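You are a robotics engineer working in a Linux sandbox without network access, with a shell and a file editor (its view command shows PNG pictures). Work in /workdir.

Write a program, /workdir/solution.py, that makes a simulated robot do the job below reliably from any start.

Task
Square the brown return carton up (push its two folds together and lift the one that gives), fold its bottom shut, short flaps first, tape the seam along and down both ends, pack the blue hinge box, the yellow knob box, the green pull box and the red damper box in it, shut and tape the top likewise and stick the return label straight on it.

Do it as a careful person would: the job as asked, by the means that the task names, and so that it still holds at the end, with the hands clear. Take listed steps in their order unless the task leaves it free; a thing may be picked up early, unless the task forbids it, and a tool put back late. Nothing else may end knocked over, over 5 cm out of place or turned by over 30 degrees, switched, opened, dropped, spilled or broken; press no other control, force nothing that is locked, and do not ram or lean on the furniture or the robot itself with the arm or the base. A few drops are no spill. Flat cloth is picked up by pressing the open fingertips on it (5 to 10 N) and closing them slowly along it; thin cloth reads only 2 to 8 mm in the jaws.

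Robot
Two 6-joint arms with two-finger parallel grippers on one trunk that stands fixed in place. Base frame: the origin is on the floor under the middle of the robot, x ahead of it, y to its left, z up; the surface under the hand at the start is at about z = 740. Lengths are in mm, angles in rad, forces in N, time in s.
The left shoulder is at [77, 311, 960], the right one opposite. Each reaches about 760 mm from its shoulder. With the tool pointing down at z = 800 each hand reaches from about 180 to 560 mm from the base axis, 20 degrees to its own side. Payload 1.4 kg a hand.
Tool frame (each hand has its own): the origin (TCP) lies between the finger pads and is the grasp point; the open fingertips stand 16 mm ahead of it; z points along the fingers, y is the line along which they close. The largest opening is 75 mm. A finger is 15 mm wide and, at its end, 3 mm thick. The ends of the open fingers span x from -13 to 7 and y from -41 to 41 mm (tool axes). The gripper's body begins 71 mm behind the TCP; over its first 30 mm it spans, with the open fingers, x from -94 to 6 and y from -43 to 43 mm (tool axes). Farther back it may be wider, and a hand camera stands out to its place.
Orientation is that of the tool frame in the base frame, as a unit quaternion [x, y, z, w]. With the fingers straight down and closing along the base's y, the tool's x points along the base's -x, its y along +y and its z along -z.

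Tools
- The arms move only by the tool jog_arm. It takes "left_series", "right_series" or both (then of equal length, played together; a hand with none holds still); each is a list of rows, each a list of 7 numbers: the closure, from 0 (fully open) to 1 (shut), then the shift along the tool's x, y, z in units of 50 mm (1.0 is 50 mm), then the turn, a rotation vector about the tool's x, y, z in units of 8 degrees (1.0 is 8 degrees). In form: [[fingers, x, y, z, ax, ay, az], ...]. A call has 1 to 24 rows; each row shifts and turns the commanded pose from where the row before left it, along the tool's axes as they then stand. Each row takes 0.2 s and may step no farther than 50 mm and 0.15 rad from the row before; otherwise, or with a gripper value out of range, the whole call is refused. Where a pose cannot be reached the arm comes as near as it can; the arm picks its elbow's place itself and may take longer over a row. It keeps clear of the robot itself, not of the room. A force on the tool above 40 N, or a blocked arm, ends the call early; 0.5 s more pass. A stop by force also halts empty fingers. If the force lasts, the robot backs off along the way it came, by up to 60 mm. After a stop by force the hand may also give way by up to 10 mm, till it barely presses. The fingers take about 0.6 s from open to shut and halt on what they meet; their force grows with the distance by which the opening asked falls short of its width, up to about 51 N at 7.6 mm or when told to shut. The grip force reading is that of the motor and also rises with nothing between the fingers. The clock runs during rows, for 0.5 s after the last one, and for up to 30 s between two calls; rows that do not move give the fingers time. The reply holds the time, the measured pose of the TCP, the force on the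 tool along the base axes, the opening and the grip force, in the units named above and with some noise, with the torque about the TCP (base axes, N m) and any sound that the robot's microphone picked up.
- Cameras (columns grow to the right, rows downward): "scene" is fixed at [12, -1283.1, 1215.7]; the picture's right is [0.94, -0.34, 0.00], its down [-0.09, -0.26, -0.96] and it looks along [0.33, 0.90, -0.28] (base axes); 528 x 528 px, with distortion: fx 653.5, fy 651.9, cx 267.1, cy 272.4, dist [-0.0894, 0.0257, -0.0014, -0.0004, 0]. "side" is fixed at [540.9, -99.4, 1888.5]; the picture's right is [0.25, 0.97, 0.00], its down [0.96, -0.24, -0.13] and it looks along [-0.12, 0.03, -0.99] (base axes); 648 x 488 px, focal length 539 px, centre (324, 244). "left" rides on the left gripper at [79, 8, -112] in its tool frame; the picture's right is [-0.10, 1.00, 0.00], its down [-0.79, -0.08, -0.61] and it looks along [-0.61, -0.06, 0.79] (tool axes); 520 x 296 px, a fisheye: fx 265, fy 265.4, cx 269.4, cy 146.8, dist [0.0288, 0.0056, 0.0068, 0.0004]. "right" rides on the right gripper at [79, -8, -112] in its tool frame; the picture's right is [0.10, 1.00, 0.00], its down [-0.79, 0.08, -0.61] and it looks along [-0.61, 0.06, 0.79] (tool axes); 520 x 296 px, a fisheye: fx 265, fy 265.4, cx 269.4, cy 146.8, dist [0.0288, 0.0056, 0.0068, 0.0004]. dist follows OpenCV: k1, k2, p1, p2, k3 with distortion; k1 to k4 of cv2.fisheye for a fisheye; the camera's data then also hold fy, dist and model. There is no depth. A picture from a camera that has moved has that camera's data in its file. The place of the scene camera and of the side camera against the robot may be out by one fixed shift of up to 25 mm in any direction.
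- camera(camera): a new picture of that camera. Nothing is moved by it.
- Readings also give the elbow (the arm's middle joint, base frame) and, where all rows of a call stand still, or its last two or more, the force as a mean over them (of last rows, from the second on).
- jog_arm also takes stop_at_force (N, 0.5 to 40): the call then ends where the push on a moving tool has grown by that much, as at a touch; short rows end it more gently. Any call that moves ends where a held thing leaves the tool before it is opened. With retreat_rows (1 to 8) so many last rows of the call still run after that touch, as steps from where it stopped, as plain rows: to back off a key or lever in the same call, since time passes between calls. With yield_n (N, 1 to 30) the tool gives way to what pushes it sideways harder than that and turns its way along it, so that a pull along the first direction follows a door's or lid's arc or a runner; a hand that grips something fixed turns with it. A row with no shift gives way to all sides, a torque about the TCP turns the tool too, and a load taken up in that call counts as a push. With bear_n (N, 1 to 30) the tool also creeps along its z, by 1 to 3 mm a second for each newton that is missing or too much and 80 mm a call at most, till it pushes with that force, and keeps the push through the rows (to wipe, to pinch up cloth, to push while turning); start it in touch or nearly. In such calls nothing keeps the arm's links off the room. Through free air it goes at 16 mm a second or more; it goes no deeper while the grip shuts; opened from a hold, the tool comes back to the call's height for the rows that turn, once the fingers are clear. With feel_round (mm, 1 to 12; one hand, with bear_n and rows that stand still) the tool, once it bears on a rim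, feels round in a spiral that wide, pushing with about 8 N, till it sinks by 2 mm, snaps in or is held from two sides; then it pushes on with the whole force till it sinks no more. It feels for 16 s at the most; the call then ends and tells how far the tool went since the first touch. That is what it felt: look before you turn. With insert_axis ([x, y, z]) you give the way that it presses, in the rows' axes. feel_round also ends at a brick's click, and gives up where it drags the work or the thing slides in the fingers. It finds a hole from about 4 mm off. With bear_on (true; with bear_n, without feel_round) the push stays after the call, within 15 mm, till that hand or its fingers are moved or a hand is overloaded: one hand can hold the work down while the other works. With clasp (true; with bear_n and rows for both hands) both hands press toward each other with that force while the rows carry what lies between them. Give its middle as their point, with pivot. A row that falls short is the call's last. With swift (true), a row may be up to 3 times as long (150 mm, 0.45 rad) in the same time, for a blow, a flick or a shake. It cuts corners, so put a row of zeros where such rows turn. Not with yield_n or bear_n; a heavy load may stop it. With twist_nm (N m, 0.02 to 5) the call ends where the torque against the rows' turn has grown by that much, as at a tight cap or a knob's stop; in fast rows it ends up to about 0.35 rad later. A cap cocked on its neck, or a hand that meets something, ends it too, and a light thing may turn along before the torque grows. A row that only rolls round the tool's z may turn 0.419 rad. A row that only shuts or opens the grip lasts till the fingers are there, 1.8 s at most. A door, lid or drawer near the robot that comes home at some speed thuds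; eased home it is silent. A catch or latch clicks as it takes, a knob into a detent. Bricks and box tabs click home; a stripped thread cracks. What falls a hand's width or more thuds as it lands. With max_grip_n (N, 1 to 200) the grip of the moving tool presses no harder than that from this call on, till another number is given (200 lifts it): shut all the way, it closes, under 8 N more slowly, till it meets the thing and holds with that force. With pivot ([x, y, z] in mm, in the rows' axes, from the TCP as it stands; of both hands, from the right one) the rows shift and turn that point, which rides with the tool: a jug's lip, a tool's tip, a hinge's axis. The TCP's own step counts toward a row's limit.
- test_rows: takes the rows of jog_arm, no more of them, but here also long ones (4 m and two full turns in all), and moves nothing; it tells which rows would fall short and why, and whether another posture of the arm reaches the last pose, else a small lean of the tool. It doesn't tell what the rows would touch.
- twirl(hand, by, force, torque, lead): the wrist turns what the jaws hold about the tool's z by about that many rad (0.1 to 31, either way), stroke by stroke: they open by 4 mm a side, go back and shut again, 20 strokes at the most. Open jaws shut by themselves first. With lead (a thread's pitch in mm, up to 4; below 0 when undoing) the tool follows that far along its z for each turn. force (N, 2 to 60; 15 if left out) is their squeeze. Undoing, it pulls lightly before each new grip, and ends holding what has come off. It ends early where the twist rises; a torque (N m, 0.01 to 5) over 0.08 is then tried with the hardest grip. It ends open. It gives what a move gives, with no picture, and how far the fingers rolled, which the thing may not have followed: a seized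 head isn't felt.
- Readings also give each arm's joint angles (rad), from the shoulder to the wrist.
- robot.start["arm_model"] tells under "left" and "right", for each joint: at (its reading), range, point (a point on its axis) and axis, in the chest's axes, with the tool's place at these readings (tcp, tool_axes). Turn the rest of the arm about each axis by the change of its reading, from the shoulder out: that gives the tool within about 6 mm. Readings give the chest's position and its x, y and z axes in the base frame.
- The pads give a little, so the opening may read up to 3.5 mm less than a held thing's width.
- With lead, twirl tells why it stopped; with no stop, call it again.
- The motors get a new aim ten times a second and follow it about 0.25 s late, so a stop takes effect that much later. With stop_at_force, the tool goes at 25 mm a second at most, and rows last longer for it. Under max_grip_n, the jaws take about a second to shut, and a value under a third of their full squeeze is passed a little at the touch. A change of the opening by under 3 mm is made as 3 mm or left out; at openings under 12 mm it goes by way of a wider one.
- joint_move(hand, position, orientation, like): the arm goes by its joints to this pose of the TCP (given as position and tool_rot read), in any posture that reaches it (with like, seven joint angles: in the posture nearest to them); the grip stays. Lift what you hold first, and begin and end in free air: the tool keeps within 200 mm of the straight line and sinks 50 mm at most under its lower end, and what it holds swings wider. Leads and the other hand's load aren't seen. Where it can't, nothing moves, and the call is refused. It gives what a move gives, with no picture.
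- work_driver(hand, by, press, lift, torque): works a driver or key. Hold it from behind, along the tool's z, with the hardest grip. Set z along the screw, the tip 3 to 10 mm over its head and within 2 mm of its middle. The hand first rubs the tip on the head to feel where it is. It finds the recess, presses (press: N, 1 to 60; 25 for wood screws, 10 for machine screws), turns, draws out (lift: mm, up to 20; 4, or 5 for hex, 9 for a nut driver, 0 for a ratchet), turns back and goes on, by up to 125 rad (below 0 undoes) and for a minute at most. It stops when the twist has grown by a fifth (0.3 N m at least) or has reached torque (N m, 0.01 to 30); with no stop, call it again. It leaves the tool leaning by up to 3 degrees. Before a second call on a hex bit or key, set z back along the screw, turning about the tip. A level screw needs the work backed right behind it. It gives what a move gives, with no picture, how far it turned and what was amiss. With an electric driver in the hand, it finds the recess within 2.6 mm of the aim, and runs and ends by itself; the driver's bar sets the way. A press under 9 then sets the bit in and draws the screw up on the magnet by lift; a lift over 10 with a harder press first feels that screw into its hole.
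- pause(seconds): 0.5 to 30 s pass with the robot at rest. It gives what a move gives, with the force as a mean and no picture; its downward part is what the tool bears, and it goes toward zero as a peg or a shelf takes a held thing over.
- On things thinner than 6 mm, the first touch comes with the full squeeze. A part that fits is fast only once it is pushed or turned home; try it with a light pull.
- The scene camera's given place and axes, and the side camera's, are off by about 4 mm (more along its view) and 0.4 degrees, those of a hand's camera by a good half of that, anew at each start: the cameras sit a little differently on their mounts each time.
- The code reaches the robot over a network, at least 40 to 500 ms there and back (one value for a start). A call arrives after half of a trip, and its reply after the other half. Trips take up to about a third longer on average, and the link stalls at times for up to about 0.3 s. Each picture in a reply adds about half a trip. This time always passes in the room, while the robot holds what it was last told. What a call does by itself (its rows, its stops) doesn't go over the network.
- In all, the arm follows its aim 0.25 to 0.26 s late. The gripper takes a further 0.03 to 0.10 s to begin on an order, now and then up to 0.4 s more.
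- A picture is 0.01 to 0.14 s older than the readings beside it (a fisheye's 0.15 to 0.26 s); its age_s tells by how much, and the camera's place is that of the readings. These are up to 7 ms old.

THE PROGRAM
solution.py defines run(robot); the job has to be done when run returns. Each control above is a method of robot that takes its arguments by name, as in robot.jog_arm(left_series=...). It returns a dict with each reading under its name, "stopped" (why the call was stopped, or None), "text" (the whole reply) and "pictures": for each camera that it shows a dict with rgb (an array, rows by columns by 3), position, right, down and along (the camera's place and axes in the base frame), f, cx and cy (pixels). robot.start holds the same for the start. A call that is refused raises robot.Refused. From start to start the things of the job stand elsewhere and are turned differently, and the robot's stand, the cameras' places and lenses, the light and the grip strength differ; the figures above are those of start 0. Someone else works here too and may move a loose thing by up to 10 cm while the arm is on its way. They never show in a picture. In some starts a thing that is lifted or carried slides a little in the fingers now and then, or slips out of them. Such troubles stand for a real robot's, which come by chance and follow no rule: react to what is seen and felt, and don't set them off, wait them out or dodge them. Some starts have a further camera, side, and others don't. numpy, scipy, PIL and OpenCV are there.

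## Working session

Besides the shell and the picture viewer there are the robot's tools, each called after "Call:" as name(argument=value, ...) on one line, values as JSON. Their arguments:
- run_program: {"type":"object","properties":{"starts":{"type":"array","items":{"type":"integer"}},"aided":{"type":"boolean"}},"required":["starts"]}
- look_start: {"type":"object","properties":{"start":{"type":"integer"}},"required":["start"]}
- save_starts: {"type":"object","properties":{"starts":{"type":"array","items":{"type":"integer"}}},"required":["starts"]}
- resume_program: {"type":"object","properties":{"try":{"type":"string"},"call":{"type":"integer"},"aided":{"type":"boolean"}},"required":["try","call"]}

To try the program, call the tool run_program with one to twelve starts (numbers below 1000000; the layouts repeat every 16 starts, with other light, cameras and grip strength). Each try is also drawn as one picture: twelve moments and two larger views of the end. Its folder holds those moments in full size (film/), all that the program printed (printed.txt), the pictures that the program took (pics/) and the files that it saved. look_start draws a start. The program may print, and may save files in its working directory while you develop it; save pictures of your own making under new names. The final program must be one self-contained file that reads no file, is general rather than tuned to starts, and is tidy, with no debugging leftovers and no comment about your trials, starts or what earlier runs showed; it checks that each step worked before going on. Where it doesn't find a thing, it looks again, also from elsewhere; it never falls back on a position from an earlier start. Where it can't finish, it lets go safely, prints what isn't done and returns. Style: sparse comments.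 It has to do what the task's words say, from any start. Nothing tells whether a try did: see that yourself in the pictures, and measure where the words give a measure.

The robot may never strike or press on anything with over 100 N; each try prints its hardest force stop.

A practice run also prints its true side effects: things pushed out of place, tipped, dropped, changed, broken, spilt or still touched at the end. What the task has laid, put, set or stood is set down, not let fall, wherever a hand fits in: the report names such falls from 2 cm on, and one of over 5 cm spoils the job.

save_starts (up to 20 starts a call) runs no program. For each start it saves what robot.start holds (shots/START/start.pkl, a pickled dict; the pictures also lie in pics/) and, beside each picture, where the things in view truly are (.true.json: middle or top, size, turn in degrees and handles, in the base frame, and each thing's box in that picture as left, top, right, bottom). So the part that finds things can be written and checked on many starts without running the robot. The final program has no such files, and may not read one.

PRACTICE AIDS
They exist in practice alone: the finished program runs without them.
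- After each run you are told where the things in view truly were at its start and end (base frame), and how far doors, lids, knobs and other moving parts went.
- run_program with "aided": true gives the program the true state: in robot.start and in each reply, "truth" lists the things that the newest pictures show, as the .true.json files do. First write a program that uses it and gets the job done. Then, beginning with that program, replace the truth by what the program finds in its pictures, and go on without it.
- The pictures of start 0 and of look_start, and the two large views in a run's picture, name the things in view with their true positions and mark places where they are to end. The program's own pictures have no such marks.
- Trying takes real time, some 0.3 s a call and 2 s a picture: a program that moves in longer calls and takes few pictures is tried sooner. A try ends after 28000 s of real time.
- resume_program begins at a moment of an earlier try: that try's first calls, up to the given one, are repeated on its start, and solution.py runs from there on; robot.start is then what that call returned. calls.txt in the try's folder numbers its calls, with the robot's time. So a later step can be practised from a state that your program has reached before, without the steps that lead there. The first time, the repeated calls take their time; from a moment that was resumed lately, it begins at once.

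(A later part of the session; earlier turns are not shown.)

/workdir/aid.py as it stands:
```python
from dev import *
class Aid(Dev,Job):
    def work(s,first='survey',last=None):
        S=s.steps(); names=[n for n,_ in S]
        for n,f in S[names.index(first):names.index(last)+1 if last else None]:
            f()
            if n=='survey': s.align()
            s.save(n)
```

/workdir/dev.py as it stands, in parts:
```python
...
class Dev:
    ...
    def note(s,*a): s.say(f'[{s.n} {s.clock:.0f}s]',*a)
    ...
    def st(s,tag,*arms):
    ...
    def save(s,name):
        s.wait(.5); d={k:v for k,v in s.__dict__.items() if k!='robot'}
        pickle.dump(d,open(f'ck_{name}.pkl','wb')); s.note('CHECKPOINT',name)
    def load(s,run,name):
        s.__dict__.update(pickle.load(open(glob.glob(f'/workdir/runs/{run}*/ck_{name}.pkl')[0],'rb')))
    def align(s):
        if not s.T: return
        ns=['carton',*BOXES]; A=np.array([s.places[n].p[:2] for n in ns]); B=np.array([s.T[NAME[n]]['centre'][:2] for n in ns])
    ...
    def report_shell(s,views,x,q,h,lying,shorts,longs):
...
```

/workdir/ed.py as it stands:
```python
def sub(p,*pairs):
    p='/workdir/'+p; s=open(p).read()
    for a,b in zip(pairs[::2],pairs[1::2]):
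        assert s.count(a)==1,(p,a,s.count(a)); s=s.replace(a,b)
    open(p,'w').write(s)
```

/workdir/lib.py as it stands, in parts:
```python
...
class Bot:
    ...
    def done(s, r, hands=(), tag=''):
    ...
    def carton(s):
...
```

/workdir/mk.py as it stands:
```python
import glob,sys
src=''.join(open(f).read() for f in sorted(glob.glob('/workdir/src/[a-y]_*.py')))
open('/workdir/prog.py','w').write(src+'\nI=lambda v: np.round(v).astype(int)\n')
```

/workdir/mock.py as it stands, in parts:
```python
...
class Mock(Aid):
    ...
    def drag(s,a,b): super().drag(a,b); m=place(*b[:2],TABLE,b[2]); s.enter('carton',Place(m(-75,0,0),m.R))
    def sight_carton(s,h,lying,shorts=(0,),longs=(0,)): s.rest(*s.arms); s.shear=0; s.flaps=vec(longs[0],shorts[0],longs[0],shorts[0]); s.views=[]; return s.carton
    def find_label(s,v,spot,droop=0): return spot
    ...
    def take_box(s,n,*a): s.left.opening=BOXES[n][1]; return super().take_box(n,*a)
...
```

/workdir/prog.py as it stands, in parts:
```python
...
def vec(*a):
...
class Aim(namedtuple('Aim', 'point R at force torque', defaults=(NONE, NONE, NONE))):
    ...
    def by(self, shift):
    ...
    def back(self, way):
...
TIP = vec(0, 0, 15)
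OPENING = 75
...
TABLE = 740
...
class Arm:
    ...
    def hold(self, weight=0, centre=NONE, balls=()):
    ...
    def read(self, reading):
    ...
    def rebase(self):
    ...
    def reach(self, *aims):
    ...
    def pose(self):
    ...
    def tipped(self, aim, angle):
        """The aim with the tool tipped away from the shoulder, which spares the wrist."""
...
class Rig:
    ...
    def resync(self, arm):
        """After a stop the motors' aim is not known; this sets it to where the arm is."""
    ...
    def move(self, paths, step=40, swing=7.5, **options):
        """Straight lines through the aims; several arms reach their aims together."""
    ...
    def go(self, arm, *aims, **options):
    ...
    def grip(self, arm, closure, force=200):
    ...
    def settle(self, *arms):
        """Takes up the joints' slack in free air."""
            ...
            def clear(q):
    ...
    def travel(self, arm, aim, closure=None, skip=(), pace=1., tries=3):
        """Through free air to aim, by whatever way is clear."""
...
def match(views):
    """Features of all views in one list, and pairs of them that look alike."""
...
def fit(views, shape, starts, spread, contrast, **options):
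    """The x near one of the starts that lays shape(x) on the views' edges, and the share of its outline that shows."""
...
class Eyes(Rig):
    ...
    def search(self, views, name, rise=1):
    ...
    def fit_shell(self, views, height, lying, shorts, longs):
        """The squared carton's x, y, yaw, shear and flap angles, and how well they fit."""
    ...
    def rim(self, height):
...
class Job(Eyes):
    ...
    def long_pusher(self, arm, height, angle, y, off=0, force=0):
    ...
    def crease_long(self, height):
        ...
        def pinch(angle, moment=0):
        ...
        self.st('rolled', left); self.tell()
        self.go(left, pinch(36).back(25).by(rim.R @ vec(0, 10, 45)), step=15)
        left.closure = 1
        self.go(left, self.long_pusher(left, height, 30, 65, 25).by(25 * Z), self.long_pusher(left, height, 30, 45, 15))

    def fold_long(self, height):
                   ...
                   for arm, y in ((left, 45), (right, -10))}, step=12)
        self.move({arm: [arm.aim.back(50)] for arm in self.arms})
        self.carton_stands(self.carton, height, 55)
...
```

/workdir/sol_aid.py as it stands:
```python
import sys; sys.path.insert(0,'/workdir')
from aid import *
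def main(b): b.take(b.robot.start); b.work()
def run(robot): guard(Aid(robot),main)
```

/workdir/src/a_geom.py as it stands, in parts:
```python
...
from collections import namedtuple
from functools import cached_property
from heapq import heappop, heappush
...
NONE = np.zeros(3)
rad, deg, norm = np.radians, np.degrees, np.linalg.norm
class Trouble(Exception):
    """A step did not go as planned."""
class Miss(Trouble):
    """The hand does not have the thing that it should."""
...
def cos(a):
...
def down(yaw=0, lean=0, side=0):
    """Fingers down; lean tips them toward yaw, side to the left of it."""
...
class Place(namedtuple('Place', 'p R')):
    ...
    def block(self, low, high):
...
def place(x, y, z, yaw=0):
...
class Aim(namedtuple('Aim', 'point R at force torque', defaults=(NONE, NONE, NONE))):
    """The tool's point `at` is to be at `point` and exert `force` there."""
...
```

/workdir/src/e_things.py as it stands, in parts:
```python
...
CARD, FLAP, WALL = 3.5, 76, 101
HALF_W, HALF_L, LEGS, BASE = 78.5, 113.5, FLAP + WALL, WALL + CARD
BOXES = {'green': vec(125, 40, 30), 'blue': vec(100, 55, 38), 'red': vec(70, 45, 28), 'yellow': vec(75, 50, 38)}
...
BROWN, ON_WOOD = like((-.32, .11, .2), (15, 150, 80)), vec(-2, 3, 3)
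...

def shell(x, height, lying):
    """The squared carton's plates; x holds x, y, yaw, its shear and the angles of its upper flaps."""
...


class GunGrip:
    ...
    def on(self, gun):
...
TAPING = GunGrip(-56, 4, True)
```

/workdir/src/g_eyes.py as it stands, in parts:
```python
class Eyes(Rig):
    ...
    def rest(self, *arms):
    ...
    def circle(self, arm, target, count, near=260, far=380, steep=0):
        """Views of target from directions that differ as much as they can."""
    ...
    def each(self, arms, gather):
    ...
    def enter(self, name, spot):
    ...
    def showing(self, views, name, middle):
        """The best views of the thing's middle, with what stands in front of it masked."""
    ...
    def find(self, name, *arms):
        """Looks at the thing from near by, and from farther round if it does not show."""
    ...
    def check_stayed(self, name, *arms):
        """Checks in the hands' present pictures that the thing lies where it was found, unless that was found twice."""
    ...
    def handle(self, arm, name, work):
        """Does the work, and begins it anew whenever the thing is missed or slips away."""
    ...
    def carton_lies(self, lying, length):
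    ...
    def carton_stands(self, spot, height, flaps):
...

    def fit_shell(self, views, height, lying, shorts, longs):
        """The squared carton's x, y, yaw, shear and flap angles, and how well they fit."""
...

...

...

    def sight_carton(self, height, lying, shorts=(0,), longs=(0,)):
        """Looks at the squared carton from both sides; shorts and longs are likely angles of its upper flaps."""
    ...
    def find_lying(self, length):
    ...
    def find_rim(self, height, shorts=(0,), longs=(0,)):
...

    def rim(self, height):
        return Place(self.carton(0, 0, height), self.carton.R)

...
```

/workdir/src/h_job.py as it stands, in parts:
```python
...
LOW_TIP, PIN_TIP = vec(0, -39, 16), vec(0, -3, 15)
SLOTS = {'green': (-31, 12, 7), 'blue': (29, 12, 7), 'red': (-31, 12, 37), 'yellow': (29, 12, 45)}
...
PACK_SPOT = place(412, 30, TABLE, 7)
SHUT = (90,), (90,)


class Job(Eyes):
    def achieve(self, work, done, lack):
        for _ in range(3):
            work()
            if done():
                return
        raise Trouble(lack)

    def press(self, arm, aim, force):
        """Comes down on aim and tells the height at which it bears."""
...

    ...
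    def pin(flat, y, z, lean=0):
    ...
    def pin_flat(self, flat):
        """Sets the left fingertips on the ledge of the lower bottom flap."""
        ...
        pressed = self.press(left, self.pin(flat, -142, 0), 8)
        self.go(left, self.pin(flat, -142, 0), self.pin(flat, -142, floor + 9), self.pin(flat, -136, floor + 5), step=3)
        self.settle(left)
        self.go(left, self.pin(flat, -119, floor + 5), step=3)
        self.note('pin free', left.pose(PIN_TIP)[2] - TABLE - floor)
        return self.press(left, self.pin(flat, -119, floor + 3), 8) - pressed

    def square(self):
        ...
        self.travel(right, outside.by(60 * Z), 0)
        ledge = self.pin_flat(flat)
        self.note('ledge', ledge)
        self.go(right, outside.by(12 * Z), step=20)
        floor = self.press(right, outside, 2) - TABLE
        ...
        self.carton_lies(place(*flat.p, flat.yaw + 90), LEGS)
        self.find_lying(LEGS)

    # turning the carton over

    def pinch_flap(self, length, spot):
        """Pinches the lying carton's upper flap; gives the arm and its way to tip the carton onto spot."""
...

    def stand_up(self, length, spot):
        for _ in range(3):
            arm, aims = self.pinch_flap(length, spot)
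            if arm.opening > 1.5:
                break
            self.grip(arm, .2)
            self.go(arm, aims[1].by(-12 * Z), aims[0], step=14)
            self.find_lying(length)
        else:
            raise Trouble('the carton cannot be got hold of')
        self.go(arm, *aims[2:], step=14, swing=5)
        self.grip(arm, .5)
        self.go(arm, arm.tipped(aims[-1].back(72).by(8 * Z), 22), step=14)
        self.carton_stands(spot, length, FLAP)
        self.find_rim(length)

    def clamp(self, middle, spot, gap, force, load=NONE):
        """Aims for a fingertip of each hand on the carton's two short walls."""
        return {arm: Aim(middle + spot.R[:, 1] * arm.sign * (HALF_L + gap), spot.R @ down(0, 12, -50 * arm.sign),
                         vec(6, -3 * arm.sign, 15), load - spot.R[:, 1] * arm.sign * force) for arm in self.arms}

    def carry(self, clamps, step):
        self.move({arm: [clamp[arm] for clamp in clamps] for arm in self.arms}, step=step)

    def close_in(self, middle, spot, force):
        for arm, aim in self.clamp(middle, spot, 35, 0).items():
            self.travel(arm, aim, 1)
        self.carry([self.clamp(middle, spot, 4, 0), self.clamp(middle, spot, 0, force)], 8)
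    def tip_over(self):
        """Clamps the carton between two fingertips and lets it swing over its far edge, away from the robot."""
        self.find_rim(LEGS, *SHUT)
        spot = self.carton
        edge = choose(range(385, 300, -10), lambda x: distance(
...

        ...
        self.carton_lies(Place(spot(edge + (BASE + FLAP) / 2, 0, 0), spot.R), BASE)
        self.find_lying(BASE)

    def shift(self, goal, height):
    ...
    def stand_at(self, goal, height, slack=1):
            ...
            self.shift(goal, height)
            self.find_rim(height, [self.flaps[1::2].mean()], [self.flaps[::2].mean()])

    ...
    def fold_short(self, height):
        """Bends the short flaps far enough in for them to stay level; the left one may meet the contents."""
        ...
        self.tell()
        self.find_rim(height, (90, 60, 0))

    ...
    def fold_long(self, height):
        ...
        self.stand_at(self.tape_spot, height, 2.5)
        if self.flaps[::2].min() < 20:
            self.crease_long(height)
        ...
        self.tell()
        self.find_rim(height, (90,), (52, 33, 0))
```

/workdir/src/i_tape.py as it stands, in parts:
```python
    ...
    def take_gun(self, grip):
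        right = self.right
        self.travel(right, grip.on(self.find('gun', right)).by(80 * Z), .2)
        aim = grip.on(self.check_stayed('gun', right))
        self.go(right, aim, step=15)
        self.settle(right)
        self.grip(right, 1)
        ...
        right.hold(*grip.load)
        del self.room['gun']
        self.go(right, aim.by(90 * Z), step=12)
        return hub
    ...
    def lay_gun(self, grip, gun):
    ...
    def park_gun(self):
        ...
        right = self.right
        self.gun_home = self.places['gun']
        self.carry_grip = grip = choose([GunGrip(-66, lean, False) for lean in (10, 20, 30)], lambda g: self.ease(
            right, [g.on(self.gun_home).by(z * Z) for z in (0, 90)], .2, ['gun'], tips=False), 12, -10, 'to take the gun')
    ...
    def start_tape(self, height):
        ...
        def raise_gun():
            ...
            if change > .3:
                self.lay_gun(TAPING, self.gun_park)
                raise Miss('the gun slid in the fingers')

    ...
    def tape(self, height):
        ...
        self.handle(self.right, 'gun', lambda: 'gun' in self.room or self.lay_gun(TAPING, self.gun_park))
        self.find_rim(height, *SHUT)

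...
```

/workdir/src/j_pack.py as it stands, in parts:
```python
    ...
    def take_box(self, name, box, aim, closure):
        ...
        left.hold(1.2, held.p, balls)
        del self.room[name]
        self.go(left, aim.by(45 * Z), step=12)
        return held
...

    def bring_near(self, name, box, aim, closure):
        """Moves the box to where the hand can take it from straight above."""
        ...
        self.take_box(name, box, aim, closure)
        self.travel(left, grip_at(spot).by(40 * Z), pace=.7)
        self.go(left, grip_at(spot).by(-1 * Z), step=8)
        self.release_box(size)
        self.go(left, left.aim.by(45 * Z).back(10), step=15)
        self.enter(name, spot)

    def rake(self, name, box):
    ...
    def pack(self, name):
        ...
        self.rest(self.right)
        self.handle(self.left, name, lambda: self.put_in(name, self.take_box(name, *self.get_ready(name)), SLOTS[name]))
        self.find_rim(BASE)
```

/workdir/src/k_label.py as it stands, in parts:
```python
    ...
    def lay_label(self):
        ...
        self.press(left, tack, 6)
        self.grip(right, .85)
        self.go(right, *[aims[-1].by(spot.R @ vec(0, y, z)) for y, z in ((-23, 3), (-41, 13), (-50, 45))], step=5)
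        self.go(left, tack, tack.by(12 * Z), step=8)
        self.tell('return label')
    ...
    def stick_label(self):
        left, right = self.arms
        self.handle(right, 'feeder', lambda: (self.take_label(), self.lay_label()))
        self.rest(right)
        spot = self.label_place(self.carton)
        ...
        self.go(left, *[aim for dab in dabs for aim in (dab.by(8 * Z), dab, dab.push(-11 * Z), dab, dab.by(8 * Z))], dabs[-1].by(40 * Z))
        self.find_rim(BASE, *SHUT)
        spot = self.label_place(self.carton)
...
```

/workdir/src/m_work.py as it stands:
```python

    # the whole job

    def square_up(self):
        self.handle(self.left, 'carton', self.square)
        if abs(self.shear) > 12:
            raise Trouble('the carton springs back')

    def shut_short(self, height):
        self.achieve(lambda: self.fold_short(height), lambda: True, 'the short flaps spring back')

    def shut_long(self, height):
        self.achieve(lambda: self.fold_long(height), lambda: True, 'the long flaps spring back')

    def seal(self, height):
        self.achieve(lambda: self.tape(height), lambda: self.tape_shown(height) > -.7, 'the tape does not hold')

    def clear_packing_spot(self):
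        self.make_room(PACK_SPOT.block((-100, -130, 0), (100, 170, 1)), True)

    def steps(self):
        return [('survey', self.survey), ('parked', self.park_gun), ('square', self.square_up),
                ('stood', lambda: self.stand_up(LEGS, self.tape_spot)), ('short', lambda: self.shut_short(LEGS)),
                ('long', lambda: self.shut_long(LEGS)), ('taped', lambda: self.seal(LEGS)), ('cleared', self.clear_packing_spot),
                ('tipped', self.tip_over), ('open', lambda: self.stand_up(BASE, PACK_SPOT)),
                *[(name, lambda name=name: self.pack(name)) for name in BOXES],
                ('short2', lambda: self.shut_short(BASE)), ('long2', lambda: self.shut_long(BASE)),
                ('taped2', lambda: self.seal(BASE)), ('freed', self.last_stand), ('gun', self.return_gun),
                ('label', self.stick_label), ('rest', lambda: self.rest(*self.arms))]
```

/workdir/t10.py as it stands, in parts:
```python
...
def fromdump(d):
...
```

```bash
cd /workdir && sed -n 1438,1442p prog.py; python3 - <<'E'
from ed import sub
sub('src/h_job.py',
"""        self.go(left, pinch(36).back(25).by(rim.R @ vec(0, 10, 45)), step=15)
        left.closure = 1
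        self.go(left, self.long_pusher(left, height, 30, 65, 25).by(25 * Z), self.long_pusher(left, height, 30, 45, 15))""",
"""        self.go(left, pinch(36).back(25).by(rim.R @ vec(0, 10, 45)), step=15)
        left.closure = 1
        self.go(left, left.tipped(self.long_pusher(left, height, 30, 65, 25).by(25 * Z), 18), self.long_pusher(left, height, 30, 45, 15))""",
"self.move({arm: [arm.aim.back(50)] for arm in self.arms})","self.move({arm: [arm.tipped(arm.aim.back(50), 12)] for arm in self.arms})")
E
python3 mk.py; ./mm parked long 0 15 3 9
```

```text
        self.st('rolled', left); self.tell()
        self.go(left, pinch(36).back(25).by(rim.R @ vec(0, 10, 45)), step=15)
        left.closure = 1
        self.go(left, self.long_pusher(left, height, 30, 65, 25).by(25 * Z), self.long_pusher(left, height, 30, 45, 15))

layout 0
layout 15
 crease_long:1418 l/reach -1 [-22 54 22 76 133 51]
layout 3
layout 9
```

```bash
cd /workdir && cat t10.py t12.py; ls runs/087_start35 | head -80; du -sh runs; df -h /workdir | tail -1; grep -h "ledge\|pin free" runs/08[3-7]*/log.txt
```

```text
from t8 import *
import sv
def views(run,pat,i=-1):
    d=pickle.load(open(sorted(glob.glob(f'/workdir/runs/{run}*/views_*{pat}.pkl'))[i],'rb')); return d
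def fromdump(d):
    r=t7.R(); r.start=pickle.load(open('shots/0/start.pkl','rb')); b=Aid(r); b.say=lambda *a:print(*a)
    for k in ('T','room','places','table','carton'): setattr(b,k,d[k])
    return b
if __name__=='__main__':
    d=views('080_start24','survey'); b=fromdump(d); V=d['views']; print(b.T['label feeder']['centre'],b.T['label feeder']['yaw'],b.table.p,b.table.yaw, b.inside_table(b.T['label feeder']['centre']))
    for v in V: v.hide(b.blocks('feeder'))
    L=LOOKS['feeder']; m=mosaic(V,L.level,L.likeness)
    for v in V: v.hide([])
    rgb=np.dstack([mosaic(V,70,lambda t,i=i:np.exp((t@np.linalg.inv(TONES))[...,i])*150) for i in range(3)])
    sv.grid([rgb[::-1,::-1],(m*200+40*(b.inside_table(GRID)>-20))[::-1,::-1]],2,1.3)
from t10 import *
from dev import shell_truth
def files(pat='087'): return sorted(glob.glob(f'runs/{pat}*/views_*_rim.pkl'))
def one(f,**k):
    d=pickle.load(open(f,'rb')); b=fromdump(d); h=d['height']; t=shell_truth(d['T'],h,False)
    shorts,longs=d['shorts'],d['longs']
    if len(longs)>1: longs=(52,33,0)
    if len(shorts)*len(longs)==1: return
    x,q=b.fit_shell(d['views'],h,False,shorts,longs)
    return f,x,t,q
if __name__=='__main__':
    for f in files():
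        if (r:=one(f)): print(f[9:-8],I(r[1][4:]),I(r[2][4:]),round(r[3],2))
    for f in sorted(glob.glob('runs/087*/views_*_held.pkl'))[:7]:
        t=pickle.load(open(f,'rb'))['views'][0].tone[:100]; m=t[...,1]-t[...,2]>.4
        if '0134' not in f: print(m.sum(),round((m^last).sum()/last.sum(),2),end='; ')
        last=m
calls.txt
ck_blue.pkl
ck_cleared.pkl
ck_freed.pkl
ck_green.pkl
ck_gun.pkl
ck_label.pkl
ck_long.pkl
ck_long2.pkl
ck_open.pkl
ck_parked.pkl
ck_red.pkl
ck_rest.pkl
ck_short.pkl
ck_short2.pkl
ck_square.pkl
ck_stood.pkl
ck_survey.pkl
ck_taped.pkl
ck_taped2.pkl
ck_tipped.pkl
ck_yellow.pkl
film
film.png
log.txt
pics
printed.txt
shot_0200_scene.pkl
shot_0259_scene.pkl
shot_0263_scene.pkl
shot_0293_scene.pkl
shot_0313_scene.pkl
shot_0318_scene.pkl
shot_0324_scene.pkl
shot_0328_scene.pkl
shot_0382_scene.pkl
shot_0461_scene.pkl
shot_0477_scene.pkl
shot_0692_scene.pkl
shot_0698_scene.pkl
shot_0750_scene.pkl
shot_0756_scene.pkl
shot_0807_scene.pkl
shot_0813_scene.pkl
shot_0890_scene.pkl
shot_0896_scene.pkl
shot_0952_scene.pkl
shot_0956_scene.pkl
shot_0986_scene.pkl
shot_1006_scene.pkl
shot_1011_scene.pkl
shot_1017_scene.pkl
shot_1021_scene.pkl
shot_1103_scene.pkl
shot_1182_scene.pkl
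shot_1198_scene.pkl
shot_1327_scene.pkl
shot_1334_scene.pkl
shot_1362_scene.pkl
solution.py
views_0112_survey.pkl
views_0125_gun.pkl
views_0128_gun_hover.pkl
views_0134_held.pkl
views_0156_carton.pkl
views_0176_carton.pkl
views_0182_carton_hover.pkl
views_0223_lying.pkl
views_0252_rim.pkl
views_0283_rim.pkl
views_0348_rim.pkl
views_0361_gun.pkl
views_0364_gun_hover.pkl
views_0369_held.pkl
views_0374_held.pkl
views_0381_pressed.pkl
views_0483_held.pkl
views_0510_rim.pkl
views_0524_blue.pkl
views_0536_yellow.pkl
4.5G	runs
/dev/vda        252G  7.2G   74G   9% /
[185 312s] pin free 4.870561274228521
[186 314s] ledge 2.8479281435045323
[186 304s] pin free 3.935604371254499
[187 306s] ledge 2.880872512338783
[183 339s] pin free 4.694581640253432
[184 341s] ledge 2.7308257242546006
[164 316s] pin free 3.821627318768151
[165 318s] ledge 3.081232763611979
[188 351s] pin free 3.5537627219640626
[189 353s] ledge 2.517630907739999
[167 279s] pin free 4.648787123518787
[168 280s] ledge 3.156629957749942
[249 469s] pin free 6.368536022642843
[250 471s] ledge 3.0663876492507143
[188 346s] pin free 4.6345384377514165
[189 347s] ledge 2.842139022496326
```

```bash
cd /workdir && ./lg 087_start35 - rest | cut -c1-130 | head -150
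```

```text
== 087_start35
112 survey [-10 -1 0] 0.4 gun [-1 0 0] q85 carton [-1 -1 0] q60 feeder [-1 0 0] q80 green [1 0 0] q68 blue [0 0 0] q88 red [0 0 1]
113 CHECKPOINT survey
113 park [350. -360. 769.] -80.0
125 found gun [514 -154 10] err [-1 0 0] q81
128 found gun hover [515 -155 10] err [0 -2 0] q78
132 gun r [450 -183 760] miss [2 1 2] [0 0 0] F [-3 0 0] o 22
142 CHECKPOINT parked
156 found carton [478 211 -90] err [0 -1 0] q66
161 drag [479 136 -90] [495 100 -90] -150 0 0
161 dragged l [499 243 749] miss [-4 7 0] [1 1 0] F [-4 2 5] o 0
161 dragged r [498 -53 750] miss [-3 3 -1] [0 0 1] F [2 3 6] o 0
176 found carton [507 168 -91] err [2 -3 0] q69
182 found carton hover [508 167 -91] err [3 -5 0] q80
188 pin free 3.5537627219640626
189 ledge 2.517630907739999
195 floor 1.1690886411799966
195 under r [403 -83 743] miss [-2 3 0] [0 0 0] F [-1 -1 1] o 75
200 carton [512 169 742] yaw -92 tilt 0 | fb -1 lw 135 rb 4 rw 135
223 shell [512 172 -2 2 0 2 -2 2] err [0 -1 0 -1 0 2 -2 2] q64
224 CHECKPOINT square
228 pinched r [414 158 912] miss [0 -3 -5] [0 1 0] F [1 -1 -1] o 2
252 shell [445 -81 5 1 3 2 1 3] err [1 1 0 0 2 1 1 2] q74
253 CHECKPOINT stood
253 off [0.1 4.2 0.3]
258 short l [430 -1 861] miss [7 0 0] [-1 -1 0] F [2 -6 6] o 0
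258 short r [448 -162 863] miss [4 2 -2] [1 0 0] F [0 6 5] o 0
259 carton [369 -88 866] yaw -85 tilt 90 | bb 1 ft 1 lb 154 lw 90 rb 154 rw 90
263 carton [370 -86 866] yaw -86 tilt 90 | bb 1 ft 1 lb 94 lw 90 rb 94 rw 90
283 shell [447 -80 4 1 2 97 1 52] err [1 0 0 1 1 3 0 -42] q78
284 CHECKPOINT short
292 astride l [508 -10 914] miss [0 1 2] [0 0 0] F [2 0 1] o 26
292 astride r [357 -43 975] miss [2 1 0] [0 0 0] F [-2 0 0] o 0
293 carton [370 -86 867] yaw -86 tilt 90 | bb 1 lb 94 lw 90 rb 94 rw 90
312 near l [506 -13 918] miss [2 4 -2] [1 0 0] F [2 1 0] o 26
312 near r [438 -71 923] miss [-9 0 -2] [0 2 0] F [-1 0 6] o 0
313 carton [386 -111 866] yaw -76 tilt 90 | bb 2 fb 90 ft 3 lb 94 lw 89 rb 94 rw 89
318 carton [368 -88 866] yaw -87 tilt 90 | bb 69 fb 91 ft 2 lb 94 lw 91 rb 97 rw 91
324 carton [363 -89 866] yaw -87 tilt 90 | bb 91 fb 91 ft 6 lb 95 lw 91 rb 97 rw 91
328 carton [368 -88 866] yaw -87 tilt 90 | bb 53 fb 54 ft 2 lb 94 lw 90 rb 94 rw 90
348 shell [444 -83 4 1 56 95 56 95] err [0 0 0 0 3 1 3 1] q65
349 CHECKPOINT long
349 off [-0.4 1.9 -1.3]
361 found gun [346 -364 -80] err [-1 0 0] q86
364 found gun hover [348 -365 -80] err [0 0 0] q87
367 gun r [319 -313 762] miss [0 1 0] [0 0 0] F [-1 1 1] o 22
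382 carton [369 -88 866] yaw -87 tilt 90 | bb 91 fb 91 lb 94 lw 90 rb 94 rw 90 | red tape gun [455 -300 1100] -79.6 92
393 heard: rip
395 heard: rip
398 heard: rip
411 heard: rip
416 heard: rip
417 roller [-1 -75 7] (-75, 12, 70, 0, 12) [3.1 0.4 0. ] [0. 0. 0.]
420 heard: rip
422 heard: rip
424 heard: rip
426 heard: rip
428 heard: rip
431 heard: rip
433 heard: rip
435 heard: rip
437 heard: rip
439 heard: rip
449 roller [-2 130 3] (130.5, 0, 15, 90, 0) [1.4 -1.3 -1.3] [0. 0. 0.]
454 roller [0 130 -9] (130.5, -10, 0, 90, 0) [1.2 -0.1 -0.9] [0. 0. 0.]
454 hold [0. 20. 0.] [70 -12 -71]
460 hold l [443 -61 916] miss [1 -2 5] [0 0 -1] F [0 2 10] o 0
461 carton [369 -88 866] yaw -87 tilt 90 | bb 90 bt 2 fb 91 lb 94 lw 90 rb 94 rw 90 | red tape gun [424 183 969] -86.6 91
465 heard: rip
469 heard: rip
471 heard: rip
476 roller [4 129 -64] (125.5, -58, 0, 90, 0) [1.1 -0.2 -0.6] [2.2 -2.8 0. ]
476 hold l [442 -73 916] miss [1 10 5] [2 0 1] F [0 1 7] o 0
477 carton [368 -90 866] yaw -87 tilt 90 | bb 90 bt 2 fb 91 ft 1 lb 94 lw 90 rb 94 rw 90 | red tape gun [426 182 913] -85.6 91
481 heard: snap
510 shell [445 -85 3 0 96 89 92 88] err [1 0 0 -1 6 -5 2 -6] q62
510 tape [100 100 100]
511 CHECKPOINT taped
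524 found blue [362 377 24] err [1 0 0] q89
524 blue [362 377 759] 24 (array([0, 0, -100]), True)
536 found yellow [445 567 81] err [-1 0 0] q71
536 yellow [445 567 759] 81 (array([0, 0, -100]), True)
548 found green [528 374 8] err [1 0 0] q71
548 green [528 374 755] 8 (array([0, 0, -100]), True)
560 found red [599 569 46] err [1 0 0] q75
560 red [599 569 754] 46 (array([35, 36, -87]), False)
563 found red hover [601 569 46] err [3 0 -1] q88
566 over l [587 560 771] miss [7 5 7] [1 -2 0] F [-1 -1 -1] o 65
567 down l [600 569 754] miss [-1 1 -5] [0 0 0] F [-4 -3 0] o 65
568 box l [602 568 750] miss [-2 1 -1] [0 1 0] F [-2 -1 -1] o 44
585 found red [492 462 22] err [1 0 2] q66
585 red [492 462 754] 22 (array([0, 0, -100]), True)
586 CHECKPOINT cleared
605 shell [445 -84 4 0 90 93 88 93] err [0 1 0 0 0 -1 -2 -1] q67
608 clamp l [388 24 890] miss [1 2 -5] [1 1 0] F [-2 9 0] o 0
608 clamp r [399 -196 886] miss [5 -5 -1] [-1 -1 0] F [2 -8 1] o 0
631 shell [470 -81 5 0 0 0 1 1] err [-1 0 1 0 0 0 1 1] q69
632 CHECKPOINT tipped
637 pinched l [408 -68 911] miss [0 2 -4] [0 1 0] F [1 0 0] o 2
660 shell [413 33 7 1 3 3 2 1] err [0 0 -1 1 2 3 1 1] q83
661 CHECKPOINT open
661 off [1.5 3.1 -0.3]
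674 found green [530 375 7] err [2 0 0] q68
674 green [530 375 755] 7 (array([0, 0, -100]), True)
677 found green hover [527 373 7] err [-1 -1 0] q92
680 over l [528 374 779] miss [2 0 1] [0 0 0] F [-4 -1 0] o 60
681 down l [525 373 744] miss [5 2 6] [0 -1 0] F [-1 0 0] o 60
682 box l [523 372 740] miss [7 3 10] [0 -1 0] F [4 2 2] o 39
691 in l [391 34 775] miss [-10 8 -12] [2 3 0] F [1 -2 1] o 39
692 carton [489 40 794] yaw -83 tilt 90 | bb 90 fb 90 ft 1 lb 93 lt -1 lw 90 rb 93 rt -4 rw 90 | green pull box [390 34 774] 96.4 
698 carton [488 40 792] yaw -84 tilt 90 | bb 90 fb 90 ft 1 lb 91 lt -1 lw 90 rb 93 rt -1 rw 90 | green pull box [383 36 764] 101.4
717 shell [412 32 6 0 3 0 0 1] err [1 0 -1 0 2 1 0 2] q77
718 CHECKPOINT green
718 off [0.5 2.2 -1.2]
731 found blue [363 376 24] err [1 0 1] q90
731 blue [363 376 759] 24 (array([0, 0, -100]), True)
734 found blue hover [363 377 24] err [1 0 0] q98
737 over l [364 377 788] miss [-1 -1 0] [0 0 0] F [2 0 -2] o 75
738 down l [362 376 759] miss [1 1 -1] [0 0 0] F [0 1 0] o 75
739 box l [362 375 759] miss [1 1 -1] [0 0 0] F [0 0 3] o 54
749 in l [438 47 773] miss [2 0 -6] [0 0 0] F [1 0 0] o 54
750 carton [488 40 792] yaw -84 tilt 90 | bb 90 fb 90 ft 1 lb 90 lt -1 lw 90 rb 92 rt -1 rw 90 | blue hinge box [439 51 769] -83.6
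756 carton [490 41 792] yaw -84 tilt 90 | bb 90 fb 90 lb 90 lt -1 lw 90 rb 92 rt -1 rw 90 | blue hinge box [441 51 766] -83.6 3
775 shell [414 32 6 0 2 0 1 0] err [0 0 0 0 1 1 1 1] q85
776 CHECKPOINT blue
776 off [1.8 2. -0.8]
789 found red [494 461 20] err [3 -1 1] q61
789 red [494 461 754] 20 (array([0, 0, -100]), True)
792 found red hover [492 462 20] err [1 0 0] q97
795 over l [493 461 776] miss [1 0 3] [0 0 0] F [-5 -2 1] o 65
796 down l [490 462 746] miss [4 0 3] [0 -1 0] F [-2 -1 2] o 65
797 box l [488 461 741] miss [6 0 8] [0 -1 0] F [-2 0 0] o 44
806 in l [381 42 798] miss [1 -2 -6] [0 0 0] F [0 0 0] o 44
807 carton [490 41 792] yaw -84 tilt 90 | bb 90 fb 90 lb 90 lt -1 lw 90 rb 91 rt -1 rw 90 | red damper box [383 46 796] -84.6 6
813 carton [489 40 792] yaw -84 tilt 90 | bb 90 fb 90 lb 90 lt -1 lw 90 rb 91 rt -1 rw 90 | red damper box [383 45 791] -84.6 0
832 shell [413 33 6 1 2 0 0 0] err [1 1 0 1 2 1 0 1] q81
833 CHECKPOINT red
833 off [1.6 3. -1. ]
846 found yellow [446 565 80] err [1 -1 -1] q78
846 yellow [446 565 759] 80 (array([0, 0, -100]), True)
849 found yellow hover [446 567 80] err [1 1 0] q95
852 over l [449 569 796] miss [-3 -3 -8] [0 1 0] F [2 1 -1] o 70
853 down l [447 568 762] miss [-1 -2 -4] [0 0 0] F [-2 -2 1] o 70
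854 box l [446 567 758] miss [0 -2 0] [0 0 0] F [0 1 2] o 49
856 stopped in row 4 (left hand): the held thing left the tool; the commanded pose is now the measured one
856 MISS stopped in row 4 (left hand): the held thing left the tool; the commanded pose is now the measured one
871 found yellow [462 547 70] err [2 -1 -3] q64
871 yellow [462 547 759] 70 (array([0, 0, -100]), True)
874 found yellow hover [463 547 71] err [2 -1 -1] q95
877 over l [461 550 787] miss [1 -2 1] [0 0 0] F [1 0 -1] o 70
```

```bash
cd /workdir && cat > t15.py <<'E'
from t10 import *
import time
for run in ('087_start35','087_start44'):
  fs=sorted(glob.glob(f'runs/{run}/views_*_lying.pkl'))+sorted(glob.glob(f'runs/{run}/views_*_rim.pkl'))
  for f in sorted(fs)[:9]:
    d=pickle.load(open(f,'rb')); b=fromdump(d); h=d['height']; o=[]
    for hh,ly,sh in ((LEGS,True,0),(LEGS,False,0),(LEGS,False,90),(BASE,True,0),(BASE,False,0)):
        t=time.time(); x,q=b.fit_shell(d['views'],hh,ly,(sh,),(sh,)); o.append(round(q*100))
    print(f[5:],h,round(d['q']*100),o,round(time.time()-t,1))
E
timeout 550 python3 t15.py
```

```text
087_start35/views_0223_lying.pkl 177 64 [64, 36, 33, 56, 48] 1.2
087_start35/views_0252_rim.pkl 177 74 [40, 74, 52, 41, 63] 1.3
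087_start35/views_0283_rim.pkl 177 78 [41, 69, 59, 41, 67] 1.3
087_start35/views_0348_rim.pkl 177 65 [41, 50, 63, 40, 65] 1.3
087_start35/views_0510_rim.pkl 177 62 [39, 49, 62, 40, 65] 1.3
087_start35/views_0605_rim.pkl 177 67 [37, 51, 67, 43, 70] 1.3
087_start35/views_0631_lying.pkl 104.5 69 [55, 39, 44, 69, 57] 1.3
087_start35/views_0660_rim.pkl 104.5 83 [52, 51, 73, 51, 83] 1.3
087_start35/views_0717_rim.pkl 104.5 77 [47, 52, 72, 50, 77] 1.3
087_start44/views_0223_lying.pkl 177 70 [70, 33, 31, 59, 45] 1.3
087_start44/views_0251_rim.pkl 177 74 [46, 74, 50, 46, 66] 1.3
087_start44/views_0282_rim.pkl 177 76 [46, 71, 60, 42, 68] 1.3
087_start44/views_0347_rim.pkl 177 66 [47, 59, 63, 43, 70] 1.3
087_start44/views_0509_rim.pkl 177 67 [42, 50, 67, 46, 72] 1.2
087_start44/views_0678_rim.pkl 177 68 [41, 49, 68, 43, 70] 1.2
087_start44/views_0704_lying.pkl 104.5 68 [55, 43, 47, 68, 58] 1.3
087_start44/views_0733_rim.pkl 104.5 82 [49, 54, 75, 46, 82] 1.2
087_start44/views_0812_rim.pkl 104.5 86 [43, 50, 72, 44, 86] 1.3
```

```bash
cd /workdir && cp -r src src_087 && python3 - <<'E'
from ed import sub
s=open('/workdir/src/g_eyes.py').read()
a=s.index("    def fit_shell("); b=s.index("    def rim(self")
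s=s[:a]+'''    def fit_shell(self, views, stance):
        """The squared carton's x, y, yaw, shear and flap angles, and how well they fit."""
        old, (height, lying, shorts, longs) = self.carton, stance
        views = self.showing(views, 'carton', old(0, 0, 80 if lying else height - 40))

        def best(starts):
            return fit(views, lambda x: shell(x, height, lying), starts, (30, 30, 9, 4, 8, 8, 8, 8), ON_WOOD, creases=.6)

        for yaws in ((0,), (0, -18, 18, -36, 36)):
            x = best([(*old(x, y, 0)[:2], old.yaw + yaw, 0, *(longs[0], shorts[0]) * 2)
                      for x, y, yaw in product(range(-100, 101, 50), range(-100, 101, 50), yaws)])[0]
            x, quality = best([(*x[:4], *angles) for angles in product(longs, shorts, repeat=2)])
            if quality > .58:
                break
        return x, quality

    def find_carton(self, *stances):
        """Looks at the squared carton from both sides and takes the stance that fits best."""
        middle = self.carton(0, 0, 80 if stances[0].lying else stances[0].height - 40)
        for count, near, steep, enough in ((3, 370, 40, .52), (4, 400, 30, .48), (5, 320, 20, .44)):
            self.views = self.each(self.arms, lambda arm: self.circle(arm, middle, count, near, near + 110, steep))
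            x, quality, stance = max(((*self.fit_shell(self.views, s), s) for s in stances), key=lambda found: found[1])
            self.report_shell(self.views, x, quality, *stance)
            if quality > enough:
                break
        else:
            raise Trouble('the carton is not to be seen')
        self.stance, self.shear, self.longs, self.shorts = stance, x[3], x[4::2], x[5::2]
        if stance.lying:
            self.carton_lies(place(x[0], x[1], TABLE, x[2]), stance.height)
        else:
            self.carton_stands(place(x[0], x[1], TABLE, x[2]), stance.height, FLAP * cos(x[4:].min()) + 4)

'''+s[b:]
open('/workdir/src/g_eyes.py','w').write(s)
sub('src/e_things.py','''def shell(x, height, lying):''','''# How the squared carton may be found: the height to its upper hinges, and likely angles of the flaps there.
Stance = namedtuple('Stance', 'height lying shorts longs', defaults=(False, (0,), (0,)))
SHUT = False, (90,), (90,)


def shell(x, height, lying):''')
s=open('/workdir/src/h_job.py').read()
a=s.index("    def stand_up("); b=s.index("    def carry(")
s=s[:a]+'''    def stand_up(self, length, spot):
        arm, aims = self.pinch_flap(length, spot)
        stances = Stance(length), Stance(length, True)
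        try:
            if arm.opening < 1.5:
                raise Miss('the flap was missed')
            arm.laden = True
            self.go(arm, *aims[2:], step=14, swing=5)
            arm.laden = False
            self.grip(arm, .5)
            self.go(arm, arm.tipped(aims[-1].back(72).by(8 * Z), 22), step=14)
            self.carton_stands(spot, length, FLAP)
        except Miss:
            self.note('MISS carton')
            arm.laden = False
            self.grip(arm, .2)
            self.go(arm, arm.aim.back(70), step=14)
            self.carton_lies(place(*(arm.pose(TIP)[:2] + (length / 2, 0)), TABLE, self.carton.yaw), length)
            self.room['carton'].append(self.carton.block((-120, -130, 0), (120, 130, length + FLAP)))
        self.find_carton(*stances)

    def clamp(self, middle, spot, gap, force, load=NONE):
        """Aims for a fingertip of each hand on the carton's two short walls."""
        return {arm: Aim(middle + spot.R[:, 1] * arm.sign * (HALF_L + gap), down(np.clip(spot.yaw, -10, 10), 12, -50 * arm.sign),
                         vec(6, -3 * arm.sign, 15), load - spot.R[:, 1] * arm.sign * force) for arm in self.arms}

'''+s[b:]
open('/workdir/src/h_job.py','w').write(s)
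sub('src/h_job.py','SHUT = (90,), (90,)\n','',
"        self.find_lying(LEGS)\n\n    # turning","        self.find_carton(Stance(LEGS, True))\n\n    # turning",
"        self.find_rim(LEGS, *SHUT)\n","        self.find_carton(Stance(LEGS, *SHUT))\n",
"        self.find_lying(BASE)\n","        self.find_carton(Stance(BASE, True), Stance(LEGS, *SHUT))\n",
"self.find_rim(height, [self.flaps[1::2].mean()], [self.flaps[::2].mean()])","self.find_carton(Stance(height, False, [self.shorts.mean()], [self.longs.mean()]))",
"self.find_rim(height, (90, 60, 0))","self.find_carton(Stance(height, shorts=(90, 60, 0)))",
"self.flaps[::2].min() < 20","self.longs.min() < 20",
"self.find_rim(height, (90,), (52, 33, 0))","self.find_carton(Stance(height, False, (90,), (52, 33, 0)))")
sub('src/i_tape.py',"self.find_rim(height, *SHUT)","self.find_carton(Stance(height, *SHUT))",
"""        self.travel(right, grip.on(self.find('gun', right)).by(80 * Z), .2)
        aim = grip.on(self.check_stayed('gun', right))
""","""        self.travel(right, grip.on(self.find('gun', right)).by(80 * Z), .2)
        gun = self.check_stayed('gun', right)
        aim = grip.on(gun)
""",
"""        del self.room['gun']
""","""        self.put_back = partial(self.lay_gun, grip, gun)
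        del self.room['gun']
""",
"""                self.lay_gun(TAPING, self.gun_park)
                raise Miss('the gun slid""","""                self.put_back()
                raise Miss('the gun slid""",
"""            self.lay_gun(TAPING, self.gun_park)
            raise Miss('the flaps do not go down')""","""            self.put_back()
            self.fold_long(height)
            raise Trouble('the flaps do not go down')""",
"""        self.gun_home = self.places['gun']
""","""        self.gun_home = self.gun_home or self.places['gun']
""")
sub('src/a_geom.py','from functools import cached_property','from contextlib import suppress\nfrom functools import cached_property, partial')
sub('src/j_pack.py',"self.find_rim(BASE)","self.find_carton(Stance(BASE))",
"""        del self.room[name]
""","""        self.put_back = partial(self.lay_box, name, box, aim)
        del self.room[name]
""",
"""    def bring_near(self""","""    def lay_box(self, name, box, aim):
        left = self.left
        self.travel(left, aim.by(40 * Z), pace=.7)
        self.go(left, aim.by(-1 * Z), step=8)
        self.release_box(BOXES[name])
        self.go(left, aim.by(45 * Z).back(10), step=15)
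        self.enter(name, box)

    def bring_near(self""",
"""        self.travel(left, grip_at(spot).by(40 * Z), pace=.7)
        self.go(left, grip_at(spot).by(-1 * Z), step=8)
        self.release_box(size)
        self.go(left, left.aim.by(45 * Z).back(10), step=15)
        self.enter(name, spot)
""","""        self.lay_box(name, spot, grip_at(spot))
""",
"""        self.handle(self.left, name, lambda: self.put_in(name, self.take_box(name, *self.get_ready(name)), SLOTS[name]))
""","""        if name in self.room:
            self.handle(self.left, name, lambda: self.put_in(name, self.take_box(name, *self.get_ready(name)), SLOTS[name]))
""")
sub('src/k_label.py',"self.find_rim(BASE, *SHUT)","self.find_carton(Stance(BASE, *SHUT))",
"""        self.grip(right, .85)
""","""        self.grip(right, .85)
        self.labelled = True
""",
"""        self.handle(right, 'feeder', lambda: (self.take_label(), self.lay_label()))
""","""        if not self.labelled:
            self.handle(right, 'feeder', lambda: (self.take_label(), self.lay_label()))
""")
sub('src/h_job.py',"class Job(Eyes):\n","class Job(Eyes):\n    stance = gun_home = None\n    labelled = False\n\n")
open('/workdir/src/m_work.py','w').write('''
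    # the whole job

    def square_up(self):
        if self.stance is None:
            self.handle(self.left, 'carton', self.square)
        if abs(self.shear) > 15:
            raise Trouble('the carton springs back')

    def set_upright(self, length, spot):
        self.achieve(lambda: self.stand_up(length, spot), lambda: not self.stance.lying, 'the carton does not stand up')

    def lay_over(self):
        self.achieve(self.tip_over, lambda: self.stance.lying, 'the carton does not tip over')

    def shut_short(self, height):
        self.achieve(lambda: self.fold_short(height), lambda: self.shorts.min() > 35, 'the short flaps spring back')

    def shut_long(self, height):
        self.achieve(lambda: self.fold_long(height), lambda: self.longs.min() > 45, 'the long flaps spring back')

    def seal(self, height):
        self.achieve(lambda: self.tape(height), lambda: self.tape_shown(height) > .75, 'the tape does not hold')

    def clear_packing_spot(self):
        self.make_room(PACK_SPOT.block((-100, -130, 0), (100, 170, 1)), True)

    def steps(self):
        def closing(end, height):
            return [(f'fold the {end} short flaps', partial(self.shut_short, height)),
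                    (f'fold the {end} long flaps', partial(self.shut_long, height)),
                    (f'tape the {end}', partial(self.seal, height))]

        return [('find the things', self.survey),
                ('lay the tape gun ready', self.park_gun),
                ('square the carton', self.square_up),
                ('stand it bottom up', lambda: self.set_upright(LEGS, self.tape_spot)),
                *closing('bottom', LEGS),
                ('lay the boxes ready', self.clear_packing_spot),
                ('tip the carton over', self.lay_over),
                ('stand it on its bottom', partial(self.set_upright, BASE, PACK_SPOT)),
                *[(f'pack the {name} box', partial(self.pack, name)) for name in BOXES],
                *closing('top', BASE),
                ('slide the carton aside', self.last_stand),
                ('put the tape gun back', self.return_gun),
                ('stick the label on', self.stick_label),
                ('take the hands away', partial(self.rest, *self.arms))]

    def let_go(self):
        """Sets down what the hands hold and draws them clear."""
        for arm in self.arms:
            with suppress(Trouble):
                self.resync(arm)
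                arm.rebase()
                if not arm.weight:
                    arm.hold()
                    self.grip(arm, min(arm.closure, max(1 - (arm.opening + 15) / OPENING, 0)))
                if arm.reach(arm.aim.back(50).by(15 * Z)) > 0:
                    self.go(arm, arm.aim.back(50).by(15 * Z), step=12)
        for arm in self.arms:
            with suppress(Trouble):
                if arm.weight:
                    self.put_back()
                self.rest(arm)

    def attempt(self, work):
        for tries in range(3):
            try:
                if tries and self.stance:
                    self.find_carton(self.stance)
                return work()
            except (Trouble, ValueError, np.linalg.LinAlgError) as trouble:
                self.note('TROUBLE', trouble, [f.name for f in __import__('traceback').extract_tb(trouble.__traceback__)][1:7])
                self.let_go()
                if tries == 2:
                    raise Trouble(trouble)

    def work(self):
        steps = self.steps()
        for i, (_, work) in enumerate(steps):
            try:
                self.attempt(work)
            except Trouble as trouble:
                print(f'Stopped: {trouble}. Not done: {", ".join(what for what, _ in steps[i:])}.')
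                if self.gun_home and norm(self.places['gun'].p - self.gun_home.p) > 20:
                    with suppress(Trouble):
                        self.attempt(self.return_gun)
                        self.rest(*self.arms)
                return
        print('The carton is packed, taped and labelled.')


def run(robot):
    Job(robot).work()
''')
open('/workdir/aid.py','w').write('''from dev import *
STEPS='survey parked square stood short long taped cleared tipped open green blue red yellow short2 long2 taped2 freed gun label rest'.split()
class Aid(Dev,Job):
    def work(s,first='survey',last=None):
        for n,(_,f) in list(zip(STEPS,s.steps()))[STEPS.index(first):STEPS.index(last)+1 if last else None]:
            s.attempt(f)
            if n=='survey': s.align()
            s.save(n)
''')
sub('dev.py',"if k!='robot'}","if k not in ('robot','put_back')}",
"""[0],'rb')))
    def align""","""[0],'rb')))
        if 'flaps' in s.__dict__ and 'shorts' not in s.__dict__: s.longs,s.shorts=s.flaps[::2],s.flaps[1::2]
    def align""")
sub('mock.py',"def sight_carton(s,h,lying,shorts=(0,),longs=(0,)): s.rest(*s.arms); s.shear=0; s.flaps=vec(longs[0],shorts[0],longs[0],shorts[0]); s.views=[]; return s.carton",
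"""def find_carton(s,st,*o):
        s.rest(*s.arms); s.shear=0; s.stance=st; s.longs,s.shorts=vec(*[st.longs[0]]*2),vec(*[st.shorts[0]]*2); s.views=[]
        s.carton_lies(s.carton,st.height) if st.lying else s.carton_stands(s.carton,st.height,FLAP*cos(min(st.longs[0],st.shorts[0]))+4)
    def tape_shown(s,h): return 1
    def attempt(s,f): f()""")
E
grep -n "find_rim\|find_lying\|self.flaps" src/*.py; python3 mk.py; ./mm parked rest 0 5
```

```text
layout 0
layout 5
```

```bash
cd /workdir && python3 - <<'E'
from ed import sub
sub('src/h_job.py','''    def achieve(self, work, done, lack):
        for _ in range(3):
            work()
            if done():
                return
        raise Trouble(lack)

''','',
"    labelled = False\n","    labelled, pin_height = False, 5\n",
'''        self.go(left, self.pin(flat, -142, 0), self.pin(flat, -142, floor + 9), self.pin(flat, -136, floor + 5), step=3)
        self.settle(left)
        self.go(left, self.pin(flat, -119, floor + 5), step=3)
        self.note('pin free', left.pose(PIN_TIP)[2] - TABLE - floor)
        return self.press(left, self.pin(flat, -119, floor + 3), 8) - pressed
''','''        z = floor + self.pin_height
        self.go(left, self.pin(flat, -142, 0), self.pin(flat, -142, z + 4), self.pin(flat, -136, z), step=3)
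        self.settle(left)
        self.go(left, self.pin(flat, -119, z), step=3)
        self.note('pin free', left.pose(PIN_TIP)[2] - TABLE - floor)
        ledge = self.press(left, self.pin(flat, -119, floor + 3), 8) - pressed
        self.note('ledge', ledge)
        if abs(ledge - 3) > 1.8:
            self.pin_height += 1.2 * np.sign(3 - ledge)
            self.go(left, self.pin(flat, -119, z), self.pin(flat, -142, 70), step=12)
            raise Miss('the ledge was missed')
''',
'''        ledge = self.pin_flat(flat)
        self.note('ledge', ledge)
''','''        self.pin_flat(flat)
''')
s=open('/workdir/src/m_work.py').read()
s='''
    # the whole job

    def steps(self):
        """Each step's name, its work and, unless the work checks itself, a test of the result."""
        def closing(end, height):
            return [(f'fold the {end} short flaps', lambda: self.fold_short(height), lambda: self.shorts.min() > 35),
                    (f'fold the {end} long flaps', lambda: self.fold_long(height), lambda: self.longs.min() > 45),
                    (f'tape the {end}', lambda: self.tape(height),
                     lambda: self.stance == Stance(height, *SHUT) and self.tape_shown(height) > .75)]

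        return [('find the things', self.survey),
                ('lay the tape gun ready', self.park_gun),
                ('square the carton', lambda: self.handle(self.left, 'carton', self.square),
                 lambda: self.stance and abs(self.shear) < 15),
                ('stand it bottom up', lambda: self.stand_up(LEGS, self.tape_spot), lambda: not self.stance.lying),
                *closing('bottom', LEGS),
                ('lay the boxes ready', lambda: self.make_room(PACK_SPOT.block((-100, -130, 0), (100, 170, 1)), True)),
                ('tip the carton over', self.tip_over, lambda: self.stance.lying),
                ('stand it on its bottom', lambda: self.stand_up(BASE, PACK_SPOT), lambda: not self.stance.lying),
                *[(f'pack the {name} box', partial(self.pack, name)) for name in BOXES],
                *closing('top', BASE),
                ('slide the carton aside', self.last_stand),
                ('put the tape gun back', self.return_gun),
                ('stick the label on', self.stick_label),
                ('take the hands away', lambda: self.rest(*self.arms))]

'''+s[s.index("    def let_go"):s.index("    def attempt")]+'''    def attempt(self, work, done=None):
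        for _ in range(4):
            reason = 'the result does not hold'
            try:
                work()
                if done is None:
                    return
            except (Trouble, ValueError, np.linalg.LinAlgError) as trouble:
                self.note('TROUBLE', trouble, [f.name for f in __import__('traceback').extract_tb(trouble.__traceback__)][1:7])
                reason = trouble
                self.let_go()
                if self.stance:
                    self.find_carton(self.stance)
            if done and done():
                return
            self.note('AGAIN', reason)
        raise Trouble(reason)

    def work(self):
        steps = self.steps()
        for i, (_, *step) in enumerate(steps):
            try:
                self.attempt(*step)
            except Trouble as trouble:
                print(f'Stopped: {trouble}. Not done: {", ".join(step[0] for step in steps[i:])}.')
                self.stance = None
                with suppress(Trouble):
                    if self.gun_home and norm(self.places['gun'].p - self.gun_home.p) > 20:
                        self.attempt(self.return_gun)
                self.let_go()
                return
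        print('The carton is packed, taped and labelled.')


def run(robot):
    Job(robot).work()
'''
open('/workdir/src/m_work.py','w').write(s)
sub('aid.py','for n,(_,f) in','for n,(_,*f) in','s.attempt(f)','s.attempt(*f)')
sub('mock.py','def attempt(s,f): f()','def attempt(s,f,d=None): f()\n    def pin_flat(s,f):\n        with suppress(Miss): super().pin_flat(f)')
open('/workdir/mk_final.py','w').write('''import glob,re,sys,ast
src=''.join(open(f).read() for f in sorted(glob.glob('/workdir/src/[a-y]_*.py')))
dev=re.compile(r"\\s*self\\.(note|st|tell|dump|report|report_shell|report_label|qualities\\.append)\\(")
out=[l for l in src.split('\\n') if not dev.match(l)]
src='\\n'.join(out).replace('self.table, self.places, self.qualities = place(x, y, 0, yaw), {}, []','self.table, self.places = place(x, y, 0, yaw), {}')
src=src.replace("except Miss as miss:","except Miss:").replace("""            spot, quality = self.search(views, name, 3)
            self.enter(name, spot)""","            self.enter(name, self.search(views, name, 3)[0])")
ast.parse(src); assert not re.search(r'\\bI\\(|scene',src)
open('/workdir/final.py','w').write(src)
''')
E
python3 mk.py; python3 mk_final.py; ./mm parked rest 2; python3 -m pyflakes final.py 2>&1 | head; wc final.py; cp sol_aid.py solution.py
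```

```text
layout 2
python3.13: No module named pyflakes
 1934 11747 96042 final.py
```

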